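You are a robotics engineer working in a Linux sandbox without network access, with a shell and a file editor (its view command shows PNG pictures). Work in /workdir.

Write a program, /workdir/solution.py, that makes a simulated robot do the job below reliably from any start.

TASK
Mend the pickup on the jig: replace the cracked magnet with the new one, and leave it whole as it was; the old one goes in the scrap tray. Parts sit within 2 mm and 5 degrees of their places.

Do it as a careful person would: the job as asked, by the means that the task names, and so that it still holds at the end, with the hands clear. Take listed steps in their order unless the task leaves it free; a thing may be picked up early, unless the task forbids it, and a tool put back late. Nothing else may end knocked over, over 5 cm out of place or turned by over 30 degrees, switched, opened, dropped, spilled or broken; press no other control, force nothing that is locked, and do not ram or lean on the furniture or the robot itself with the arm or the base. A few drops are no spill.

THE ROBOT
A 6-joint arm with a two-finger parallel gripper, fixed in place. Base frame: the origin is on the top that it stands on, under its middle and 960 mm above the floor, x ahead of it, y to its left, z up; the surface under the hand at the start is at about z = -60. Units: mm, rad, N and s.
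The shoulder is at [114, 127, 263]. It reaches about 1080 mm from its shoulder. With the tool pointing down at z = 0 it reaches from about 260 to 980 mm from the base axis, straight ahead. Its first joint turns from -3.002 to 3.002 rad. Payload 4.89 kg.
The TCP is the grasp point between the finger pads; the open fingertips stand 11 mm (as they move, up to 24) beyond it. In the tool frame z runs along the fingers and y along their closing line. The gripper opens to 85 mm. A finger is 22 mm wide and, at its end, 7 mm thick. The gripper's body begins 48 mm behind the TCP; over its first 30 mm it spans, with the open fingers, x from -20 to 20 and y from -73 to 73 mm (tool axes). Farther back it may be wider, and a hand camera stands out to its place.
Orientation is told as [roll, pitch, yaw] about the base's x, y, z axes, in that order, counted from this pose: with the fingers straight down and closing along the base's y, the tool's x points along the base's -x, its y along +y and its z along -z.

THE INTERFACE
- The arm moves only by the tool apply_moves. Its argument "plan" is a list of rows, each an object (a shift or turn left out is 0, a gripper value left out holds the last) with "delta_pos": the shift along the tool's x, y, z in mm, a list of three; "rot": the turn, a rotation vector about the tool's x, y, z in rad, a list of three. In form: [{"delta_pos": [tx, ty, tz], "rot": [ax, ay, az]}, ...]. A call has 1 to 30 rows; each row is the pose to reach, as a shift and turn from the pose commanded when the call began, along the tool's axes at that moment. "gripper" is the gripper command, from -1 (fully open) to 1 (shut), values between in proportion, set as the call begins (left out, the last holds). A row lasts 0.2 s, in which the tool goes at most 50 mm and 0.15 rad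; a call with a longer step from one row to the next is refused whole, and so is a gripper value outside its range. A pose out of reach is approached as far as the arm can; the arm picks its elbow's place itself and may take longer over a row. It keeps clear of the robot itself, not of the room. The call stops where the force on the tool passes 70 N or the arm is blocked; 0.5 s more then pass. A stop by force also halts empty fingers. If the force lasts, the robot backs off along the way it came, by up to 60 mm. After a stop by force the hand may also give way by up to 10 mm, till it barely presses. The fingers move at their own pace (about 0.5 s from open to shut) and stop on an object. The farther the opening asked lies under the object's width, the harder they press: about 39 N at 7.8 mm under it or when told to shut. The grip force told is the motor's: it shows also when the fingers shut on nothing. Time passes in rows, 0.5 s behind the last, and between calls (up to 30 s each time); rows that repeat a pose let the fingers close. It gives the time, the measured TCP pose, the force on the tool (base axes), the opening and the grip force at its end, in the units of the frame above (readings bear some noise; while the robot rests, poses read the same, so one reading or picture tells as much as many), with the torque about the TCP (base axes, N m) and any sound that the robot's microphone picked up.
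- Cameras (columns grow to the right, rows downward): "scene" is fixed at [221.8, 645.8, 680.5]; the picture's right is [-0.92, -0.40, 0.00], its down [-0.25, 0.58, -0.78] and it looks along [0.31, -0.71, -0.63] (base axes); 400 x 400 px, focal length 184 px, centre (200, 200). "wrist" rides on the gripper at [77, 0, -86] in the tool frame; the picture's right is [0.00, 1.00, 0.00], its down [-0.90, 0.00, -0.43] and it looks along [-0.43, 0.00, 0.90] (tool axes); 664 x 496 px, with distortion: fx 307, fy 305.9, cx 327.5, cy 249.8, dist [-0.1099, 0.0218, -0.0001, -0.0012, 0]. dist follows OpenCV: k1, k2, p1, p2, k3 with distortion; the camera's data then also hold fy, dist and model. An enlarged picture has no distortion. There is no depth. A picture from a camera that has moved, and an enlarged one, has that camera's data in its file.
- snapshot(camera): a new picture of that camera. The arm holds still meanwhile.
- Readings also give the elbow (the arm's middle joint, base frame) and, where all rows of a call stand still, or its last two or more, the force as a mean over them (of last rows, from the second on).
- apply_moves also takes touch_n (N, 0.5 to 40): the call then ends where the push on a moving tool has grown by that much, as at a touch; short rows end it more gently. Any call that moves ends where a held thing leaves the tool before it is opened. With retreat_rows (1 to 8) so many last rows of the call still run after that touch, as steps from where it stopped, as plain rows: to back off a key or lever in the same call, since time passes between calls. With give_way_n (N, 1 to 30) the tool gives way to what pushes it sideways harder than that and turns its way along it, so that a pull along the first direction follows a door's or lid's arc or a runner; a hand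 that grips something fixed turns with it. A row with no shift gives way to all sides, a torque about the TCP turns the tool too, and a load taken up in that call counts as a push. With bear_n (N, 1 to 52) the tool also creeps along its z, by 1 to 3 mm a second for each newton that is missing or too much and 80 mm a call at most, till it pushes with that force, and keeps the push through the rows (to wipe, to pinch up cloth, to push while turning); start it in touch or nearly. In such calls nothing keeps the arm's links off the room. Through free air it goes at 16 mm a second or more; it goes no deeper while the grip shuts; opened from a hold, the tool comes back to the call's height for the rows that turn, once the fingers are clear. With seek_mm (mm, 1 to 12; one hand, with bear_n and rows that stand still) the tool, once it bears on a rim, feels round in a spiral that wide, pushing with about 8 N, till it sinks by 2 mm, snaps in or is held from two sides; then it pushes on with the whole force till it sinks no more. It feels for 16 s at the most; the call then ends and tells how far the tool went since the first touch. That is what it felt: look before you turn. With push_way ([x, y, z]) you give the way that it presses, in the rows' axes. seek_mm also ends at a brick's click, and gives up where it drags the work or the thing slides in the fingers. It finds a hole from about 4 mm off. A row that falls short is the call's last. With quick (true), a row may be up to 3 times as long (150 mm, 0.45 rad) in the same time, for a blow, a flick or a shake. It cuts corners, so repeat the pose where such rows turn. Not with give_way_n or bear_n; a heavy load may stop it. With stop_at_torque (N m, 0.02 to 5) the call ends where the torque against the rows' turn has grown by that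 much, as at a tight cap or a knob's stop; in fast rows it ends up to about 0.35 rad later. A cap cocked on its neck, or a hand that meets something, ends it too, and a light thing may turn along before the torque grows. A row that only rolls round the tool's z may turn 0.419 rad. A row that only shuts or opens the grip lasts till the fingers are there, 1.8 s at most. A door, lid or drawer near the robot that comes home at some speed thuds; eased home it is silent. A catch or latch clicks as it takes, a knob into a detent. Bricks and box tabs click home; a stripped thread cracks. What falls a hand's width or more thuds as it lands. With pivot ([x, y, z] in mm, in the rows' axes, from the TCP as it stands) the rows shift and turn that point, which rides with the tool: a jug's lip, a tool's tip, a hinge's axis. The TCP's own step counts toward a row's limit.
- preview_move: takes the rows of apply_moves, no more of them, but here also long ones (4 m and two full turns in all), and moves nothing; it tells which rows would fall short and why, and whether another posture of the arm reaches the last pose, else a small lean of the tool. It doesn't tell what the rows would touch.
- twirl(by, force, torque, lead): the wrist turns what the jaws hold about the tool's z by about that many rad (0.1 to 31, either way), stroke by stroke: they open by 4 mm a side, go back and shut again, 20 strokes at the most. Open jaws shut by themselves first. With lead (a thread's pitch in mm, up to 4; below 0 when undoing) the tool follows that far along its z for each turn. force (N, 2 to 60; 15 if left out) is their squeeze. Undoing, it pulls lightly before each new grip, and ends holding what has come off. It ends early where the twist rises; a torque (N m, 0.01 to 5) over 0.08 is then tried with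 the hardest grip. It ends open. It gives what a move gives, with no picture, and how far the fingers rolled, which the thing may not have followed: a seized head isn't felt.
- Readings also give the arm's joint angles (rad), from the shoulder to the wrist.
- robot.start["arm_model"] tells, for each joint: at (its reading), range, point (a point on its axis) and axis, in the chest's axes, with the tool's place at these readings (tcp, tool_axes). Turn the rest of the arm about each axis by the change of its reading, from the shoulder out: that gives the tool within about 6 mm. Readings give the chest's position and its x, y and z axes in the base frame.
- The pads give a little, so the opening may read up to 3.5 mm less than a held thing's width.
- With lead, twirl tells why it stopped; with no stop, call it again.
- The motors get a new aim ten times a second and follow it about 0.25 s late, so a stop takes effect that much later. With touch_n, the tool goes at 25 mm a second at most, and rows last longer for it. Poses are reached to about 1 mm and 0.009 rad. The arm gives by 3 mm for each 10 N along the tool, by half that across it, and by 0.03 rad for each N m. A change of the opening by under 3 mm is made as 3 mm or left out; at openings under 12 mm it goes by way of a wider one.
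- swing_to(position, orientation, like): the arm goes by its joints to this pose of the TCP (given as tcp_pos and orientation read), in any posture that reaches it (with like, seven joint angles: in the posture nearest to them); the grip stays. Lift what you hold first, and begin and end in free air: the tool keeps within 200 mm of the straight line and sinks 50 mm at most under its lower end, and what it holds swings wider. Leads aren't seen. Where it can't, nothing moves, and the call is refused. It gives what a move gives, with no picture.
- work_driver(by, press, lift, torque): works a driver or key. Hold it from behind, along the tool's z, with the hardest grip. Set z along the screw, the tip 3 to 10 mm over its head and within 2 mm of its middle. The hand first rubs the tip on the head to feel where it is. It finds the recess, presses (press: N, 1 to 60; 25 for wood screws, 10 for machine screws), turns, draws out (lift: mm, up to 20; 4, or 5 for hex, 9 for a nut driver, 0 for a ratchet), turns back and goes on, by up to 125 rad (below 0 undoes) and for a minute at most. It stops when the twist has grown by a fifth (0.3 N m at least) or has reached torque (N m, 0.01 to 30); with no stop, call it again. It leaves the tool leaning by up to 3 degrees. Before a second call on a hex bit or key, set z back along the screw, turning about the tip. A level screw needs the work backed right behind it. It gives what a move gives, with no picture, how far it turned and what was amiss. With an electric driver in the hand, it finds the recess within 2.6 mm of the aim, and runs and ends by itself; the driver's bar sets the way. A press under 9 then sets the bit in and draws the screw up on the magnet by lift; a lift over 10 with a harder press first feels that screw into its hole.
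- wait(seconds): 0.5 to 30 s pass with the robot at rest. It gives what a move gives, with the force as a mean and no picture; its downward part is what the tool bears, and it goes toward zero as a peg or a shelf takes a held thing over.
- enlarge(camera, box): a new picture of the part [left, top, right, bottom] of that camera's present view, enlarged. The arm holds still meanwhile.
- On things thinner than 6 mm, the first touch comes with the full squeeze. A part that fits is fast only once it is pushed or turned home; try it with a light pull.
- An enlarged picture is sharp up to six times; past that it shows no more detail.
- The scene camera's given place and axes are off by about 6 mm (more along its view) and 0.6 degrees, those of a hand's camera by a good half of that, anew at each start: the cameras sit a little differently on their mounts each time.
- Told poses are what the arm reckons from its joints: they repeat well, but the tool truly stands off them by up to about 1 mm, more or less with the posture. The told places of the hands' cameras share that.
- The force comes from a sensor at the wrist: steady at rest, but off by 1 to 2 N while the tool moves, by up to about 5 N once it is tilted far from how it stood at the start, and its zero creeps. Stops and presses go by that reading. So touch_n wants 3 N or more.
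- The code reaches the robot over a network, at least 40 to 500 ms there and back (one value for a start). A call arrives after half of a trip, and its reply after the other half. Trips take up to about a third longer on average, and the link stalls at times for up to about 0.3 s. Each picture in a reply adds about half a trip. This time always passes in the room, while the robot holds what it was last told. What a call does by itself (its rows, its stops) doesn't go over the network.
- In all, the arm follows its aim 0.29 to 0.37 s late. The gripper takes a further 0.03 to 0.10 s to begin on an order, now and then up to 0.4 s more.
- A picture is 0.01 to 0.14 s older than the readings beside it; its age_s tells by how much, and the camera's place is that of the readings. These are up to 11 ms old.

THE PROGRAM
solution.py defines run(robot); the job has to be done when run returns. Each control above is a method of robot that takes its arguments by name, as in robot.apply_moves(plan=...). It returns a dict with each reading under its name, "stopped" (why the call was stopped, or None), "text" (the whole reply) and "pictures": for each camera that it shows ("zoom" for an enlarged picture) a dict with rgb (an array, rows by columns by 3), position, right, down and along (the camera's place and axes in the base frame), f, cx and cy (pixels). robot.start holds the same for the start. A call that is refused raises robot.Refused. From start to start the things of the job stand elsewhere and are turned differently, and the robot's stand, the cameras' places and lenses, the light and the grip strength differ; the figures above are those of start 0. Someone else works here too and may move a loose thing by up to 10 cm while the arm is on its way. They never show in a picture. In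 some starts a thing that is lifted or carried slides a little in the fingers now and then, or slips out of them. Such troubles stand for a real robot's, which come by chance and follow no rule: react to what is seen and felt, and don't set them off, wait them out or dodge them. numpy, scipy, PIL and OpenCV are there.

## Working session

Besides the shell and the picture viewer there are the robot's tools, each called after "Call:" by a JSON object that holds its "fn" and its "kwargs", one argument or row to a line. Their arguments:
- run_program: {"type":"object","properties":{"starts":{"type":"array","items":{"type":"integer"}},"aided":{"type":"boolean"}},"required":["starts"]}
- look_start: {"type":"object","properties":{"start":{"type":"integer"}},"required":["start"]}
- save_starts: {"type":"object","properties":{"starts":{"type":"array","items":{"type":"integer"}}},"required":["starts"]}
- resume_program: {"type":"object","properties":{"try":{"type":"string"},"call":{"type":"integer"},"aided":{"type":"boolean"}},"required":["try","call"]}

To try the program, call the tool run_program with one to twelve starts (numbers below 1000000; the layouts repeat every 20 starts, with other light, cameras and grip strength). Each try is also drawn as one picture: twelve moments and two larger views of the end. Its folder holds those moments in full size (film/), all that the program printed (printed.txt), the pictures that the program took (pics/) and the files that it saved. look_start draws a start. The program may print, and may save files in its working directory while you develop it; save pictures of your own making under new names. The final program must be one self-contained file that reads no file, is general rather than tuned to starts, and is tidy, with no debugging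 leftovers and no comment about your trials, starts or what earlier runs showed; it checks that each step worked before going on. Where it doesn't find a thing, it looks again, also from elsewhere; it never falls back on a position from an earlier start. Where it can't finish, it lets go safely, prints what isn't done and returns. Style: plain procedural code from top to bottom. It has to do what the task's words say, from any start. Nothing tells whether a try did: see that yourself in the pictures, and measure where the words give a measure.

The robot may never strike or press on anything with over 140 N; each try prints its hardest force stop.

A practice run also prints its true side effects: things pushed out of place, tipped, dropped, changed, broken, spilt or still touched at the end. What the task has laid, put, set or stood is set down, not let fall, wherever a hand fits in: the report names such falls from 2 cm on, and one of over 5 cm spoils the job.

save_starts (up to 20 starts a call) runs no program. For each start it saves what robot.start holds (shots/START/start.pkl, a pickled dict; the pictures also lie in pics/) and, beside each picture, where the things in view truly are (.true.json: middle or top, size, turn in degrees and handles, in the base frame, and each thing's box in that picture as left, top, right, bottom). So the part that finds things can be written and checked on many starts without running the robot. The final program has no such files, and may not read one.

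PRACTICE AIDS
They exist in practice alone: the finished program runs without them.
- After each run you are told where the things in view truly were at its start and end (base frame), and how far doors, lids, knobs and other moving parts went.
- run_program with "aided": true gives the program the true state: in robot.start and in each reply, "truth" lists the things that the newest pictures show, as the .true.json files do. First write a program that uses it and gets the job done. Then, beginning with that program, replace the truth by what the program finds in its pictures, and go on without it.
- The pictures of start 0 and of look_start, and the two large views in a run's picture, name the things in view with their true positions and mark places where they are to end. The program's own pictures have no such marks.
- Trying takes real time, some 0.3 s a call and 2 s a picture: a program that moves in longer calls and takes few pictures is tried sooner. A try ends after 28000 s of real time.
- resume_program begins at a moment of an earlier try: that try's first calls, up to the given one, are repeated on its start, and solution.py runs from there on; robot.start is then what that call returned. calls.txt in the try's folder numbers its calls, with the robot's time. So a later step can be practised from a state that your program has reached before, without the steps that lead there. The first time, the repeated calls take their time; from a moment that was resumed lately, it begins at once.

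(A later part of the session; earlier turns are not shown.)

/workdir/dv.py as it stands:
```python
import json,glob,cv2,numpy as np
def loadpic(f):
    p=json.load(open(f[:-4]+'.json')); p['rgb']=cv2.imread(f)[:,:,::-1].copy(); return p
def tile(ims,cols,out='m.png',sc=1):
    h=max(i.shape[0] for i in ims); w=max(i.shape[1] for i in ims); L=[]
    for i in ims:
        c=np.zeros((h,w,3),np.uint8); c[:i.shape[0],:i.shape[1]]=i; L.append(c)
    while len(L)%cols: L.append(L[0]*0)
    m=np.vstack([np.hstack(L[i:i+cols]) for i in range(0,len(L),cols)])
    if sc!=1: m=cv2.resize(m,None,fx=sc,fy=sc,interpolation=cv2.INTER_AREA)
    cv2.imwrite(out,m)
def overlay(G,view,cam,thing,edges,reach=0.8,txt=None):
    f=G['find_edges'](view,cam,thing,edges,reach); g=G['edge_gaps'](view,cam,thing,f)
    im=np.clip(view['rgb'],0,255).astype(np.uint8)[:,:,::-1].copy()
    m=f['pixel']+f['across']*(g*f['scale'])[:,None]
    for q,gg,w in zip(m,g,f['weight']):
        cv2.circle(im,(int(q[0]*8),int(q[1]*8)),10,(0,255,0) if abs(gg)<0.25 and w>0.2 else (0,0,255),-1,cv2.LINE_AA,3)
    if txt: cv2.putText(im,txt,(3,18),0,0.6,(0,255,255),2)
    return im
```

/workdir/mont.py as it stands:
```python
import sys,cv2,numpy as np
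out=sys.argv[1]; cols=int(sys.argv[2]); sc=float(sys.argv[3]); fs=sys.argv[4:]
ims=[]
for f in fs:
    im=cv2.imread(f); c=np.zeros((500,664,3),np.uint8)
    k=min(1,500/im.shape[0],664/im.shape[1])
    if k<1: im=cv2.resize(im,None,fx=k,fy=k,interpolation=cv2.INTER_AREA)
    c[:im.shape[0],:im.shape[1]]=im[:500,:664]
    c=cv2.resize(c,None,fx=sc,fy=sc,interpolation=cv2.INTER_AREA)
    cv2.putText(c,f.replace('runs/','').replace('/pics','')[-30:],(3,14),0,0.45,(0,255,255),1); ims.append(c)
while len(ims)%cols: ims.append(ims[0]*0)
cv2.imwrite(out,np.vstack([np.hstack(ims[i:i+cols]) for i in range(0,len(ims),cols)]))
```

```bash
cd /workdir; grep -B8 -A2 "^set down black coil" runs/017_start6/log.txt | sed 's/  */ /g; s/stopped in row.*as/STOP/' | cut -c1-170; grep -A6 "put the black coil back" runs/017_start6/log.txt | grep -v "^  move"; grep "^set down" runs/017*/log.txt | grep -v cracked | awk '{print $1,$3,$4,$5,$6,$7}' | sed 's/runs.017_//; s/.log.txt:set//' | tr '\n' ';' | cut -c1-100; ls runs/017_start6/pics/*wrist.png | sed -n 6,10p; python3 mont.py m.png 2 1 $(ls runs/017_start6/pics/*wrist.png | sed -n 7,8p)
```

```text
 move [604.822 219.221 0.083 0. -0. -1.578] -> [604.2, 219.9, 0.4] [0.0, 0.0, -1.576] [-0.4, 0.2, -0.3] [-0.03, -0.06, 0.0] 75.9 None 146.3 []
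 move [604.822 219.221 -14.917 0. -0. -1.578] -> [604.4, 220.0, -15.0] [-0.002, 0.0, -1.576] [-0.1, -0.4, 0.1] [0.05, -0.03, 0.01] 75.9 None 148.6 []
held black coil [-0.51 -0.248 -0.256 -0.023 -0.001 0.001] 1.0 tight [-0.513 0.193 -0.023 -0. -0. 0.001] 1.0
 move [604.822 219.221 -5.917 0. -0. -1.578] -> [604.4, 220.1, -5.6] [0.002, 0.0, -1.576] [0.0, -0.3, -0.9] [0.04, 0.0, -0.01] 64.7 None 152.4 []
 move [604.822 219.221 2.182 0. -0. -1.578] -> [604.4, 219.9, 2.0] [0.002, 0.0, -1.576] [0.2, 0.2, -0.7] [-0.03, 0.04, 0.0] 64.7 None 154.3 []
 move [365.248 279.557 2.5 -0. 0. -1.576] -> [365.2, 280.1, 3.0] [0.002, 0.0, -1.576] [0.2, -0.3, -0.4] [0.04, 0.02, 0.0] 64.7 None 158.4 []
 move [365.248 279.557 -35.5 -0. 0. -1.576] -> [365.2, 280.3, -35.0] [0.002, 0.0, -1.576] [0.4, 0.1, -0.4] [-0.03, 0.05, 0.01] 64.7 None 161.1 []
 move [365.248 279.557 -45.5 -0. 0. -1.576] -> [365.1, 280.1, -35.7] [0.0, 0.0, -1.576] [-0.3, -0.1, -0.1] [-0.02, -0.04, 0.02] 64.7 STOP much a 162.3 []
set down black coil [365.47 278.78 -60.2 0. 0. -0.01] 4.799998011345018
 move [365.248 279.557 -16.7 -0. 0. -1.576] -> [364.8, 280.1, -16.8] [0.0, 0.0, -1.576] [-0.2, -0.3, -0.6] [0.03, -0.04, 0.01] 73.9 None 165.7 []
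===== put the cracked magnet in the scrap tray
===== put the black coil back
loose black coil 0.99 [365.339 279.315 -60.734   0.003   0.002  -0.005] 1.0
start10 cover [842.94 221.24 -59.9 0.;start10 cream coil [650.73 265. -59.9;start10 black coil [524.
runs/017_start6/pics/069_wrist.png
runs/017_start6/pics/097_wrist.png
runs/017_start6/pics/119_wrist.png
runs/017_start6/pics/121_wrist.png
runs/017_start6/pics/148_wrist.png
```

View /workdir/m.png

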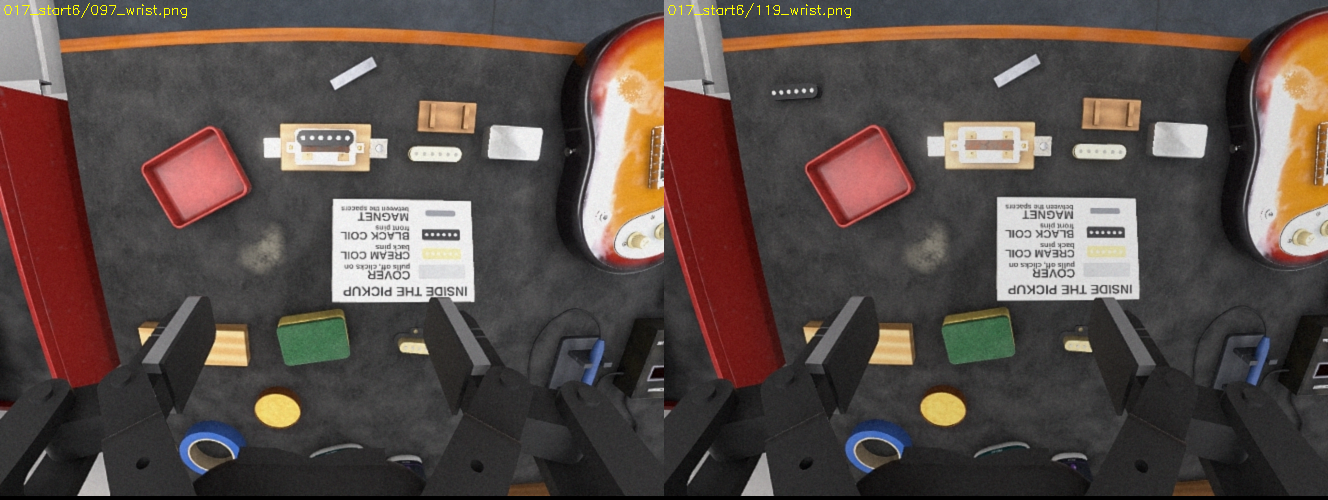

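```bash
cd /workdir; cp -r src src_v1; cat t1.py | head -40; python3 -c "
import pickle;s=pickle.load(open('shots/0/start.pkl','rb'));print([j['range'] for j in s['arm_model']['joints']] if 'joints' in s['arm_model'] else s['arm_model'])"; python3 -V; python3 -c "import cv2,numpy,scipy;print(cv2.__version__,numpy.__version__,scipy.__version__)"
```

```text
from solution import *
from dv import *
import pickle,time
np.set_printoptions(precision=2,suppress=True,linewidth=170)
for s in range(20):
    d=f'runs/01{s//10}_start{s}/'; T=pickle.load(open(d+'truth.pkl','rb'))
    w=sorted(glob.glob(d+'pics/*wrist.png')); v=as_view(loadpic(w[1]))
    c=np.array(T['pickup cover']['centre']); m=np.array(T['new magnet']['centre']); r=np.array(T['scrap tray']['centre'])
    f=lambda M,c:[(round(float(a),2),int(np.hypot(*(p[:2,3]-c[:2])))) for a,p in M]
    t=time.time(); pl=plan_view(v,v['told'],pose(620,150,-45),(450,260),2.5); o=f(match_pattern(pl,JIG_PATTERN,2),c)
    t1=time.time()-t
    pl=plan_view(v,v['told'],pose(620,150,-35),(450,260),3); o3=f(match_pattern(pl,TRAY_PATTERN,1),r)
    t=time.time(); pl=plan_view(v,v['told'],pose(c[0],c[1],-55),(330,200),1.5); M=match_pattern(pl,PARTS['new magnet']['pattern'],3)
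    print(s,o,o3,'|',f(M,m),round(t1,1),round(time.time()-t,1))
{'at': [-0.40579, -0.13806, 0.0, 2.27783, 2.13977, 1.5708, -0.40561], 'range': [[-2.96706, 2.96706], [-1.65806, 1.95477], [0.0, 0.0], [0.03491, 2.86234], [-1.15192, 4.76475], [-2.96706, 2.96706], [-3.05433, 3.05433]], 'point': [[60.0, 0.0, 0.0], [114.5, 126.8, 0.0], [114.5, 126.8, 0.0], [9.0, 29.5, 421.0], [312.4, -100.9, 209.8], [362.6, 15.8, 209.8], [454.4, -23.7, 109.8]], 'axis': [[0.0, 0.0, 1.0], [0.3948, 0.9188, 0.0], [0.0, 0.0, 0.0], [0.3948, 0.9188, 0.0], [-0.3948, -0.9188, 0.0], [-0.9188, 0.3948, 0.0001], [-0.0001, 0.0, -1.0]], 'slides': [False, False, False, False, False, False, False], 'tcp': [454.4, -23.7, -32.3], 'tool_axes': [[-1.0, 0.0002, 0.0001], [0.0002, 1.0, 0.0], [-0.0001, 0.0, -1.0]]}
Python 3.13.15
4.12.0 2.3.5 1.16.1
```

```bash
cd /workdir && ls && wc -l src/*.py && cat build.sh dbg_tail.py && cat src/a_head.py src/b_const.py src/c_geom.py src/d_edge.py
```

```text
build.sh
cmp.py
dbg_tail.py
dv.py
geo1.py
geo2.py
geo3.py
lib.py
m.png
m2.png
mont.py
pics
runs
shots
show_k.py
slides.py
sol_dev.py
solution.py
src
src_v1
start0
t1.py
tab.py
   12 src/a_head.py
   12 src/b_const.py
   74 src/c_geom.py
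   88 src/d_edge.py
   54 src/e_models.py
   85 src/f_plan.py
  145 src/g_move.py
  189 src/h_find.py
  225 src/i_handle.py
  133 src/j_steps.py
 1017 total
#!/bin/bash
# usage: build.sh [final]
cd /workdir; python3 - "$1" <<'P'
import sys,re,glob,ast
s='\n\n'.join(open(f).read() for f in sorted(glob.glob('src/*.py')))
if sys.argv[1]=='final': s=''.join(l for l in s.splitlines(True) if '# DBG' not in l)
s=re.sub(r'\n{4,}','\n\n\n',s).rstrip()+'\n'
s=s.replace('"""\nimport cv2','"""\nimport cv2').replace('import Rotation\n\n\n','import Rotation\n\n')
if sys.argv[1]!='final': s+=open('dbg_tail.py').read()
ast.parse(s); open('solution.py','w').write(s)
P


np.set_printoptions(suppress=True, linewidth=200)
KEPT = []


def dbg(*a):
    with open("log.txt", "a") as f:
        print(*a, file=f)


def keep(kind, job, view, name, guess):
    import pickle
    KEPT.append(kind)
    v = dict(view); v["rgb"] = np.clip(np.rint(view["rgb"]), 0, 255).astype(np.uint8)
    pickle.dump(dict(kind=kind, view=v, name=name, guess=guess, mount=job["mount"], hand=job["hand"], jig=job.get("jig"), bench=job["bench"]), open(f"k{len(KEPT):02d}_{kind}.pkl", "wb"))
"""Replace the cracked magnet of the humbucker pickup on the jig.

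The cover and the two coils are lifted off and parked on the bench, the cracked magnet goes in the scrap
tray, the new one goes between the spacers, and the coils and the cover are put back. All places come
from edge models fitted to pictures of the hand camera; touch tells whether a part has gone home.
Poses are 4 x 4 matrices in the base frame, in mm. A part's frame lies in the middle of its underside,
with x along its length.
"""
import cv2
import numpy as np
from scipy.spatial.transform import Rotation

BENCH_GUESS = -60.0                          # height of the bench, until it has been felt
TOOL_AXES = np.diag([-1.0, 1.0, -1.0, 1.0])  # from the hand's frame (z up with the fingers down) to the tool's
FINGER_LINE = 0.14                           # the open fingers begin this far down the hand camera's view
WIDE_OPEN = 85.0
CLEAR_HEIGHT = 85.0                          # of the empty hand over the bench, on its way
CARRY_HEIGHT = 43.0                          # of a carried part's underside over the bench
SIDEWAYS = -np.pi / 2                        # the hand's yaw in which the picture's long side lies along x


class Mishap(Exception):
    """A step went wrong; it may be tried again."""

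# ---------------------------------------------------------------- poses

def pose(x=0.0, y=0.0, z=0.0, rx=0.0, ry=0.0, rz=0.0):
    matrix = np.eye(4)
    matrix[:3, :3] = Rotation.from_rotvec([rx, ry, rz]).as_matrix()
    matrix[:3, 3] = x, y, z
    return matrix


def six(matrix):
    """The shift and rotation vector of a pose."""
    return np.r_[matrix[:3, 3], Rotation.from_matrix(matrix[:3, :3]).as_rotvec()]


def inv(matrix):
    return np.linalg.inv(matrix)


def carry(matrix, points):
    return np.asarray(points, float) @ matrix[:3, :3].T + matrix[:3, 3]


def yaw_of(matrix):
    return np.arctan2(matrix[1, 0], matrix[0, 0])


def tilt_of(matrix):
    return np.arccos(np.clip(abs(matrix[2, 2]), 0.0, 1.0))


def wrap(angle, period=np.pi):
    return (angle + period / 2) % period - period / 2


def levelled(matrix, z=None):
    return pose(matrix[0, 3], matrix[1, 3], matrix[2, 3] if z is None else z, rz=yaw_of(matrix))


def raised(matrix, height):
    return pose(z=height) @ matrix


# ---------------------------------------------------------------- pictures

def as_view(picture):
    """A picture with its told camera pose and its lens."""
    camera = np.eye(4)
    axes = np.array([picture["right"], picture["down"], picture["along"]], float).T
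    camera[:3, :3] = Rotation.from_matrix(axes).as_matrix()
    camera[:3, 3] = picture["position"]
    return {"rgb": cv2.GaussianBlur(np.asarray(picture["rgb"], np.float32), (0, 0), 0.8), "told": camera,
            "f": np.array([picture["f"], picture.get("fy", picture["f"])]),
            "centre": np.array([picture["cx"], picture["cy"]]),
            "dist": np.array(picture.get("dist", np.zeros(5)), float)}


def project(view, camera, points):
    """Pixels and depths of base-frame points."""
    local = (points - camera[:3, 3]) @ camera[:3, :3]
    depth = np.maximum(local[..., 2], 1.0)
    x, y = local[..., 0] / depth, local[..., 1] / depth
    k1, k2, p1, p2, k3 = view["dist"]
    r2 = np.minimum(x * x + y * y, 4.0)
    radial = 1 + r2 * (k1 + r2 * (k2 + r2 * k3))
    bent = np.stack([x * radial + 2 * p1 * x * y + p2 * (r2 + 2 * x * x),
                     y * radial + p1 * (r2 + 2 * y * y) + 2 * p2 * x * y], -1)
    return bent * view["f"] + view["centre"], depth


def sample(view, pixels):
    """Colours at a 2-D array of pixels; NaN outside the picture."""
    return cv2.remap(view["rgb"], pixels.astype(np.float32), None, cv2.INTER_LINEAR,
                     borderMode=cv2.BORDER_CONSTANT, borderValue=(np.nan,) * 3)

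# ---------------------------------------------------------------- edge models and their fitting

WARM, LIGHT, DARK, ANY = range(4)   # how the inside of an edge differs from its outside
FAR, BOTH, NEAR = -1, 0, 1          # on which side of the thing, seen from the camera, an edge shows


def outline(length, width, z, cue, side=BOTH, corner=0.0, bevel=0.0, at=(0.0, 0.0), step=2.0):
    """Edge samples round a level rectangle, as rows of point, outward normal, bevel radius, cue, side."""
    a, b = length / 2 - corner, width / 2 - corner
    rows = []
    for nx, ny, out, half in ((1, 0, a, b), (0, 1, b, a), (-1, 0, a, b), (0, -1, b, a)):
        half -= 0.0 if corner else 1.0
        if half > 0.5:
            for s in np.linspace(-half, half, max(3, int(2 * half / step) + 1)):
                rows.append((nx * (out + corner) - ny * s, ny * (out + corner) + nx * s, nx, ny))
    count = 4 * int(round(corner * np.pi / 2 / step))
    for angle in (np.arange(count) + 0.5) * 2 * np.pi / max(count, 1):
        nx, ny = np.cos(angle), np.sin(angle)
        rows.append((np.sign(nx) * a + corner * nx, np.sign(ny) * b + corner * ny, nx, ny))
    return np.array([(at[0] + x - bevel * nx, at[1] + y - bevel * ny, z - bevel, nx, ny, bevel, cue, side)
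                     for x, y, nx, ny in rows])


def find_edges(view, camera, thing, edges, reach):
    """Look across each edge sample, `reach` mm either way, for the step in colour that it stands for."""
    points = carry(thing, edges[:, :3])
    normals = edges[:, 3:5] @ thing[:3, :2].T
    facing = np.sign(np.sum(normals * (camera[:3, 3] - points), 1))
    pixels, depth = project(view, camera, points)
    along = project(view, camera, points + 0.5 * np.cross(thing[:3, 2], normals))[0] - pixels
    across = along[:, ::-1] * [1, -1] / np.maximum(np.linalg.norm(along, axis=1, keepdims=True), 1e-9)
    across *= np.sign(np.sum(across * (project(view, camera, points + 0.5 * normals)[0] - pixels), 1))[:, None]
    scale = view["f"][0] / depth
    pixels = pixels + across * (edges[:, 5] * scale)[:, None]
    half = int(np.clip(reach * np.median(scale) / 0.75, 3, 80))
    offsets = np.arange(-half - 2, half + 3) * 0.75
    lines = pixels[:, None] + offsets[:, None] * across[:, None]
    profile = np.mean([sample(view, lines + s * along[:, None]) for s in (-1.0, 0.0, 1.0)], 0)
    drop = profile[:, :-4] - profile[:, 4:]
    cues = np.stack([drop[..., 0] - drop[..., 2], drop.mean(2), -drop.mean(2), np.sqrt((drop ** 2).mean(2))])
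    step = cues[edges[:, 6].astype(int), np.arange(len(edges))]
    shown = np.isfinite(step).all(1) & (edges[:, 7] * facing >= 0)
    step = np.nan_to_num(step)
    peak = (step[:, 1:-1] >= step[:, :-2]) & (step[:, 1:-1] >= step[:, 2:])
    nearness = np.exp(-0.7 * (offsets[3:-3] / offsets[-3]) ** 2)
    best = np.argmax(peak * np.sqrt(np.maximum(step[:, 1:-1], 0)) * nearness, 1) + 1
    before, top, after = (step[np.arange(len(edges)), best + k] for k in (-1, 0, 1))
    shift = offsets[best + 2] + 0.375 * np.clip((after - before) / np.maximum(2 * top - before - after, 1e-6), -1, 1)
    weight = peak[np.arange(len(edges)), best - 1] * np.clip((top - 4.0) / 12.0, 0.0, 1.0)
    return {"edges": edges[shown], "pixel": (pixels + shift[:, None] * across)[shown], "across": across[shown],
            "scale": scale[shown], "weight": weight[shown]}


def edge_gaps(view, camera, thing, found):
    """How far, in mm, the model's edges lie outside those found."""
    pixels = project(view, camera, carry(thing, found["edges"][:, :3]))[0]
    return np.sum((pixels - found["pixel"]) * found["across"], 1) / found["scale"] + found["edges"][:, 5]


def fit_edges(edges, views, stage, slack, reaches):
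    """Fit parameters that begin at zero and may stray by about `slack`.

    stage(parameters, index) gives the camera's pose and the thing's pose for one view. Returns the
    parameters and, for each view, the share of the edge samples that were found where the model has them.
    """
    slack = np.asarray(slack, float)
    values = np.zeros(len(slack))
    for reach in reaches:
        found = [find_edges(view, *stage(values, i), edges, reach) for i, view in enumerate(views)]

        def gaps(trial):
            return np.concatenate([edge_gaps(view, *stage(trial, i), found[i]) for i, view in enumerate(views)])

        weight = np.concatenate([f["weight"] for f in found])
        gap = gaps(values)
        slope = np.stack([(gaps(values + 1e-3 * row) - gap) * 1e3 for row in np.diag(slack)], 1)
        change = np.zeros(len(slack))
        for spread in reach * np.array([0.5, 0.35, 0.25, 0.18, 0.15, 0.15]):
            trust = weight / (1 + ((gap + slope @ change) / spread) ** 2) ** 2 / (0.15 + spread) ** 2
            change = -np.linalg.solve(slope.T @ (slope * trust[:, None]) + np.eye(len(slack)),
                                      slope.T @ (trust * gap) + values / slack)
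        values = values + change * slack
    shares = []
    for i, view in enumerate(views):
        close = np.abs(edge_gaps(view, *stage(values, i), found[i])) < 0.2 + 0.5 / found[i]["scale"]
        shares.append(np.sum(close & (found[i]["weight"] > 0.2)) / max(len(close), 0.25 * len(edges)))
    return values, np.array(shares)
```

```bash
cd /workdir && cat src/e_models.py src/f_plan.py src/g_move.py
```

```text
# ---------------------------------------------------------------- the things of the job

PLATE_TOP, SPACER_TOP, COIL_TOP, COVER_TOP = 21.0, 25.8, 36.8, 39.0    # over the bench
COIL_ROW = 9.4                                                         # from the jig's middle line
TRAY_SIZE = (110.0, 90.0, 28.0)

BOARD_EDGES = np.vstack([outline(109.7, 56.0, 10.5, WARM, FAR, bevel=2.5, step=3.0),
                         outline(109.7, 56.0, 5.0, WARM, NEAR, bevel=2.5, step=3.0)])
SCREW_EDGES = np.vstack([outline(5.7, 5.7, 12.5, WARM, FAR, corner=2.85, at=(x, 0.0), step=1.2)
                         for x in (-41.8, 41.8)])
SPACER_EDGES = np.vstack([outline(12.8, 9.0, 25.7, WARM, FAR, at=(x, y), step=1.2)
                          for x in (-21.4, 21.4) for y in (-11.35, 11.35)])
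JIG_EDGES = np.vstack([BOARD_EDGES, SCREW_EDGES])
POLE_EDGES = np.vstack([outline(4.84, 4.84, 11.4, ANY, corner=2.42, at=(x, 0.0), step=1.0)
                        for x in np.linspace(-25.0, 25.0, 6)])
BAR_EDGES = np.vstack([outline(56.8, 12.0, 4.9, ANY, FAR, step=1.2), outline(56.8, 12.0, 4.9, LIGHT, NEAR, step=1.2)])


def mirrored(kind, x, y, length, width, weight):
    """A patch (kind of surface, middle, size, weight) with its mirror images."""
    return [(kind, a, b, length, width, weight) for a in sorted({x, -x}) for b in sorted({y, -y})]


def slab(kind, length, width, around):
    """The patches of a plain rectangle and of its surroundings."""
    return (mirrored(kind, length / 3 - 1, 0, length / 3 - 2, width - 4, 2) + [(kind, 0, 0, length / 3, width - 4, 2)]
            + mirrored(around, 0, width / 2 + 5, length, 5, 1) + mirrored(around, length / 2 + 5, 0, 5, width, 1))


JIG_PATTERN = (mirrored("steel", 0, 0, 56, 26, 3) + mirrored("not mat", 46, 18, 12, 12, 1)
               + mirrored("steel", 65, 0, 14, 14, 1.5) + mirrored("mat", 0, 38, 100, 10, 1.5)
               + mirrored("mat", 68, 22, 14, 12, 0.7) + mirrored("mat", 86, 0, 10, 20, 0.7))
BLACK_PATTERN = ([patch for x in (5, 15, 25) for patch in mirrored("steel", x, 0, 2, 2, 1)]
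                 + [patch for x in (0, 10, 20, 35) for patch in mirrored("not steel", x, 0, 2, 2, 0.7)]
                 + mirrored("mat", 0, 6, 50, 3, 2))

# For each part: its size; whether it is held by its ends; how high the fingertips stay over its underside;
# where it can catch on the way into its seat (height, steps along and across in which to feel for the way on);
# how high over its seat it may stop; the pattern that finds it and the edges that measure it.
COIL = {"size": (64.8, 17.7, 11.0), "by_ends": True, "tips": 2.0, "catches": ((4.7, 1, 1),), "home": 1.3}
MAGNET = {"size": (57.0, 12.0, 5.0), "by_ends": False, "tips": 0.8, "catches": ((4.8, 0, 1), (2.0, 1, 0)),
          "home": 1.0}
PARTS = {
    "cover": {"size": (70.0, 40.0, 18.0), "by_ends": False, "tips": 4.0, "catches": ((15.6, 1, 1),), "home": 3.0,
              "pattern": slab("steel", 70, 40, "not steel"),
              "edges": outline(69.2, 39.2, 18.3, LIGHT, corner=4.5, step=1.5)},
    "cream coil": {**COIL, "pattern": slab("cream", 62, 18, "not cream"),
                   "edges": np.vstack([POLE_EDGES, outline(64.6, 17.7, 10.9, LIGHT, corner=8.85)])},
    "black coil": {**COIL, "pattern": BLACK_PATTERN, "edges": POLE_EDGES},
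    "cracked magnet": {**MAGNET, "pattern": slab("rust", 57, 12, "not rust"),
                       "edges": outline(56.8, 12.0, 4.9, ANY, step=1.2)},
    "new magnet": {**MAGNET, "pattern": slab("steel", 57, 12, "not steel"), "edges": BAR_EDGES},
}

# ---------------------------------------------------------------- plan views of the bench

def plan_view(view, camera, frame, half, cell):
    """The picture laid flat on the x-y plane of `frame`; NaN where that plane is not seen."""
    x, y = np.meshgrid(np.arange(-half[0], half[0] + 1e-6, cell), np.arange(-half[1], half[1] + 1e-6, cell))
    pixels = project(view, camera, carry(frame, np.stack([x, y, np.zeros_like(x)], -1)))[0]
    rgb = sample(view, pixels)
    rgb[(pixels[..., 1] - view["centre"][1]) / view["f"][1] > FINGER_LINE] = np.nan
    return {"rgb": rgb, "seen": np.isfinite(rgb[..., 0]), "frame": frame, "x": x, "y": y, "cell": cell}


def bench_colour(rgb):
    """The colour of the dark mat, which fills most of any picture of the bench."""
    colours = rgb[np.isfinite(rgb[..., 0])][::7]
    if len(colours) < 20:
        return np.full(3, 60.0)
    level = colours.mean(1)
    return np.median(colours[level <= np.percentile(level, 65)], 0) + 1.0


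def tones(rgb, bench):
    """Brightness as a multiple of the mat's, and warmth (red over blue) with the mat taken as grey."""
    relative = (rgb + 1.0) / bench
    return relative.mean(-1), (relative[..., 0] - relative[..., 2]) / (relative[..., 0] + relative[..., 2])


def surfaces(plan):
    """For each kind of surface, how well every cell of a plan view looks like it, from 0 to 1."""
    def above(value, limit, blur):
        return np.clip(0.5 + (value - limit) / blur, 0.0, 1.0)

    bench = bench_colour(plan["rgb"])
    light, warmth = tones(plan["rgb"], bench)
    redness = tones(plan["rgb"][..., [0, 2, 1]], bench[[0, 2, 1]])[1]
    bright, grey = above(light, 1.8, 0.5), above(0.09, np.abs(warmth), 0.06)
    kinds = {"mat": (1 - bright) * above(0.13, np.abs(warmth), 0.06), "steel": bright * grey,
             "red": above(redness, 0.17, 0.06), "rust": above(redness, 0.06, 0.06) * above(4.0, light, 1.0),
             "cream": bright * above(0.07, redness, 0.04)}
    kinds.update({"not " + kind: 1 - image for kind, image in kinds.items()})
    return {kind: np.nan_to_num(image, nan=0.2).astype(np.float32) for kind, image in kinds.items()}


def inside(plan, at, length, width):
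    """The cells of a plan view that a rectangle at pose `at` covers."""
    local = carry(inv(levelled(at)) @ levelled(plan["frame"]), np.stack([plan["x"], plan["y"], 0 * plan["x"]], -1))
    return (np.abs(local[..., 0]) <= length / 2) & (np.abs(local[..., 1]) <= width / 2)


def cell_pose(plan, row, column, yaw=0.0):
    return plan["frame"] @ pose(plan["x"][row, column], plan["y"][row, column], rz=yaw)


def match_pattern(plan, pattern, count):
    """The places in a plan view that agree best with a pattern of patches, as (score, pose), best first."""
    kinds, cell = surfaces(plan), plan["cell"]
    rows, columns = plan["x"].shape
    side = int(np.hypot(rows, columns)) + 2
    best, best_yaw = np.zeros((rows, columns), np.float32), np.zeros((rows, columns))
    total = sum(patch[-1] for patch in pattern)
    for degrees in range(-90, 90, 4):
        turn = cv2.getRotationMatrix2D((columns / 2, rows / 2), degrees, 1.0)
        turn[:, 2] += (side - columns) / 2, (side - rows) / 2
        turned = {kind: cv2.warpAffine(kinds[kind], turn, (side, side), borderValue=0.2)
                  for kind in {patch[0] for patch in pattern}}
        score = np.zeros((side, side), np.float32)
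        for kind, x, y, length, width, weight in pattern:
            mean = cv2.blur(turned[kind], (int(length / cell) | 1, int(width / cell) | 1))
            score += np.roll(np.log(0.1 + 0.9 * mean), (-round(y / cell), -round(x / cell)), (0, 1)) * (weight / total)
        score = cv2.warpAffine(np.exp(score), turn, (columns, rows), flags=cv2.WARP_INVERSE_MAP | cv2.INTER_LINEAR)
        best_yaw[score > best] = np.radians(degrees)
        best = np.maximum(best, score)
    matches = []
    for _ in range(count):
        row, column = np.unravel_index(np.argmax(best), best.shape)
        matches.append((best[row, column], cell_pose(plan, row, column, best_yaw[row, column])))
        best[np.hypot(plan["x"] - plan["x"][row, column], plan["y"] - plan["y"][row, column]) < 20.0] = 0.0
    return matches


def patch_tones(view, camera, at, z, xs, ys):
    """Brightness and warmth at a grid of points in a thing's own frame."""
    x, y = np.meshgrid(xs, ys)
    pixels = project(view, camera, carry(at, np.stack([x, y, np.full(x.shape, z)], -1)))[0]
    return tones(sample(view, pixels), bench_colour(view["rgb"]))

# ---------------------------------------------------------------- moving the hand

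def euler_pose(values):
    matrix = pose(*values[:3])
    matrix[:3, :3] = Rotation.from_euler("xyz", values[3:]).as_matrix()
    return matrix


def euler_values(matrix):
    return np.r_[matrix[:3, 3], Rotation.from_matrix(matrix[:3, :3]).as_euler("xyz")]


def note(job, reading):
    """Keep a reading, and notice when the part in the hand has gone."""
    job["hand"] = euler_pose(np.r_[reading["tcp_pos"], reading["orientation"]])
    job["width"] = reading["grip_width"]
    job["force"] = np.array(reading["force"], float)
    job["heard"] = " ".join(line for line in reading["text"].splitlines() if line.startswith("heard"))
    held = job["held"]
    if held and job["width"] < held["width"] - 4.0:
        job["held"] = None
        job["places"][held["name"]] = levelled(job["hand"] @ held["pose"], job["bench"])
        raise Mishap(f"the {held['name']} left the fingers")


def move(job, target, step=40.0, touch=None):
    """Go straight to a pose in rows of `step` mm. With `touch` (N), stop at a touch and tell whether one came."""
    start = euler_values(job["aim"])
    change = euler_values(target) - start
    count = max(1, int(np.ceil(max(np.linalg.norm(change[:3]) / step, np.linalg.norm(change[3:]) / 0.12))))
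    for first in range(0, count, 22):
        aims = [euler_pose(start + change * k / count) for k in range(first + 1, min(first + 22, count) + 1)]
        rows = [six(TOOL_AXES @ inv(job["aim"]) @ aim @ TOOL_AXES) for aim in aims]
        plan = [{"delta_pos": row[:3].tolist(), "rot": row[3:].tolist()} for row in rows]
        if step > 4.0 and not touch:
            plan += plan[-1:] * 4    # the arm lags, and has to stand still for a picture
        reading = job["robot"].apply_moves(plan=plan, **({"touch_n": touch} if touch else {}))
        dbg("  move", np.round(euler_values(target), 3), "->", reading["tcp_pos"], reading["orientation"], reading["force"], reading["torque"], reading["grip_width"], reading["stopped"] and reading["stopped"][:60], reading["time"], [l for l in reading["text"].splitlines() if l.startswith("heard")])  # DBG
        job["aim"] = aims[-1]
        if reading["stopped"]:
            done = (reading["tcp_pos"] - start[:3]) @ change[:3] / max(change[:3] @ change[:3], 1e-6)
            job["aim"] = euler_pose(start + change * done if touch else np.r_[reading["tcp_pos"], reading["orientation"]])
        note(job, reading)
        if reading["stopped"]:
            if touch:
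                return True
            raise Mishap(f"the arm stopped short: {reading['stopped']}")
    return False


def shift(job, height, step=40.0, touch=None):
    """Go straight up or down."""
    return move(job, raised(job["aim"], height), step, touch)


def settle(job):
    """In free air, correct the hand if it stands farther from its aim than the arm's own steps explain."""
    target = job["aim"]
    left = six(inv(job["hand"]) @ target)
    if np.linalg.norm(left[:3]) > 1.2 or np.linalg.norm(left[3:]) > 0.014:
        dbg("settle", np.round(left, 3))  # DBG
        job["aim"] = job["hand"]
        move(job, target)


def travel(job, target, opening=WIDE_OPEN):
    """Take the empty hand to a pose, up and over whatever stands on the bench."""
    height = max(job["bench"] + CLEAR_HEIGHT, min(target[2, 3], job["aim"][2, 3]))
    if job["aim"][2, 3] < height - 8.0:
        shift(job, height - job["aim"][2, 3])
    set_opening(job, opening)
    if target[2, 3] < height - 8.0:
        move(job, raised(target, height - target[2, 3]))
    move(job, target)


def set_opening(job, width):
    if abs(job["width"] - width) > 1.5:
        still = [{"delta_pos": [0.0, 0.0, 0.0], "rot": [0.0, 0.0, 0.0]}]
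        note(job, job["robot"].apply_moves(plan=still, gripper=float(1 - 2 * width / WIDE_OPEN)))


def finger_reach(width):
    """How far the fingertips stand beyond the TCP at an opening."""
    return np.interp(width, [0, 12, 18, 30, 42, 55, 70, 85], [24.0, 24.4, 24.2, 23.3, 22.2, 19.9, 16.2, 11.0])


def feel_down(job, expected, beyond):
    """Go down until something is touched, slowly near the expected height of the hand; tell how far over it."""
    if job["aim"][2, 3] < expected + 6.0 or not shift(job, expected + 5.0 - job["aim"][2, 3], 4.0, touch=4.0):
        if not shift(job, expected - beyond - job["aim"][2, 3], 1.0, touch=4.0):
            return None
    return job["hand"][2, 3] - expected


# ---------------------------------------------------------------- looking

def camera_of(job, view):
    return view["told"] @ job["mount"]


def viewpoint(job, point, yaw, distance, lean=0.325, aim=0.12):
    """The pose from which the camera sees a point `aim` rad above its axis, clear of the fingers.

    With the usual lean of the hand, the camera is then straight over the point.
    """
    hand = euler_pose([0.0, 0.0, 0.0, 0.0, lean, yaw])
    hand[:3, 3] = point - carry(hand @ job["camera"], distance * np.array([0.0, -np.sin(aim), np.cos(aim)]))
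    return hand


def close_up(job, point, span):
    """An enlarged picture, about `span` mm wide, round a point."""
    pixel, depth = project(job["lens"], job["hand"] @ job["camera"], np.asarray(point, float))
    size = np.array(job["lens"]["rgb"].shape[1::-1])
    half = np.clip(span / 2 * job["lens"]["f"][0] / depth, size[0] / 12, size[0] / 2 - 4) * size / size[0]
    middle = np.clip(pixel, half, size - half)
    reading = job["robot"].enlarge(camera="wrist", box=[int(v) for v in np.r_[middle - half, middle + half]])
    view = as_view(reading["pictures"]["zoom"])
    job["hand"] = view["told"] @ inv(job["camera"])
    return view


def overview(job, x, y, height=370.0):
    """A wide picture from over a point of the bench."""
    x, y = np.array([x, y]) * np.clip(np.hypot(x, y), 380.0, 830.0) / np.hypot(x, y)
    travel(job, viewpoint(job, np.array([x, y, job["bench"]]), SIDEWAYS, height, lean=0.15, aim=0.29))
    return as_view(job["robot"].snapshot(camera="wrist")["pictures"]["wrist"])


def overviews_round(job, place):
    """Wide pictures from over a place and then from round it, each with the point that it looks at."""
    for dx, dy in ((0, 0), (0, -130), (0, 110), (-170, -40), (170, -40)):
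        x, y = place[0, 3] + dx, place[1, 3] + dy
        yield overview(job, x, y), x, y


def fit_pose(job, edges, views, guess, slack, reaches):
    """The pose near `guess` at which a model fits some pictures, and the share of its edges found in the worst."""
    def stage(values, index):
        return camera_of(job, views[index]), guess @ pose(*values)

    values, shares = fit_edges(edges, views, stage, slack, reaches)
    return guess @ pose(*values), shares.min()
```

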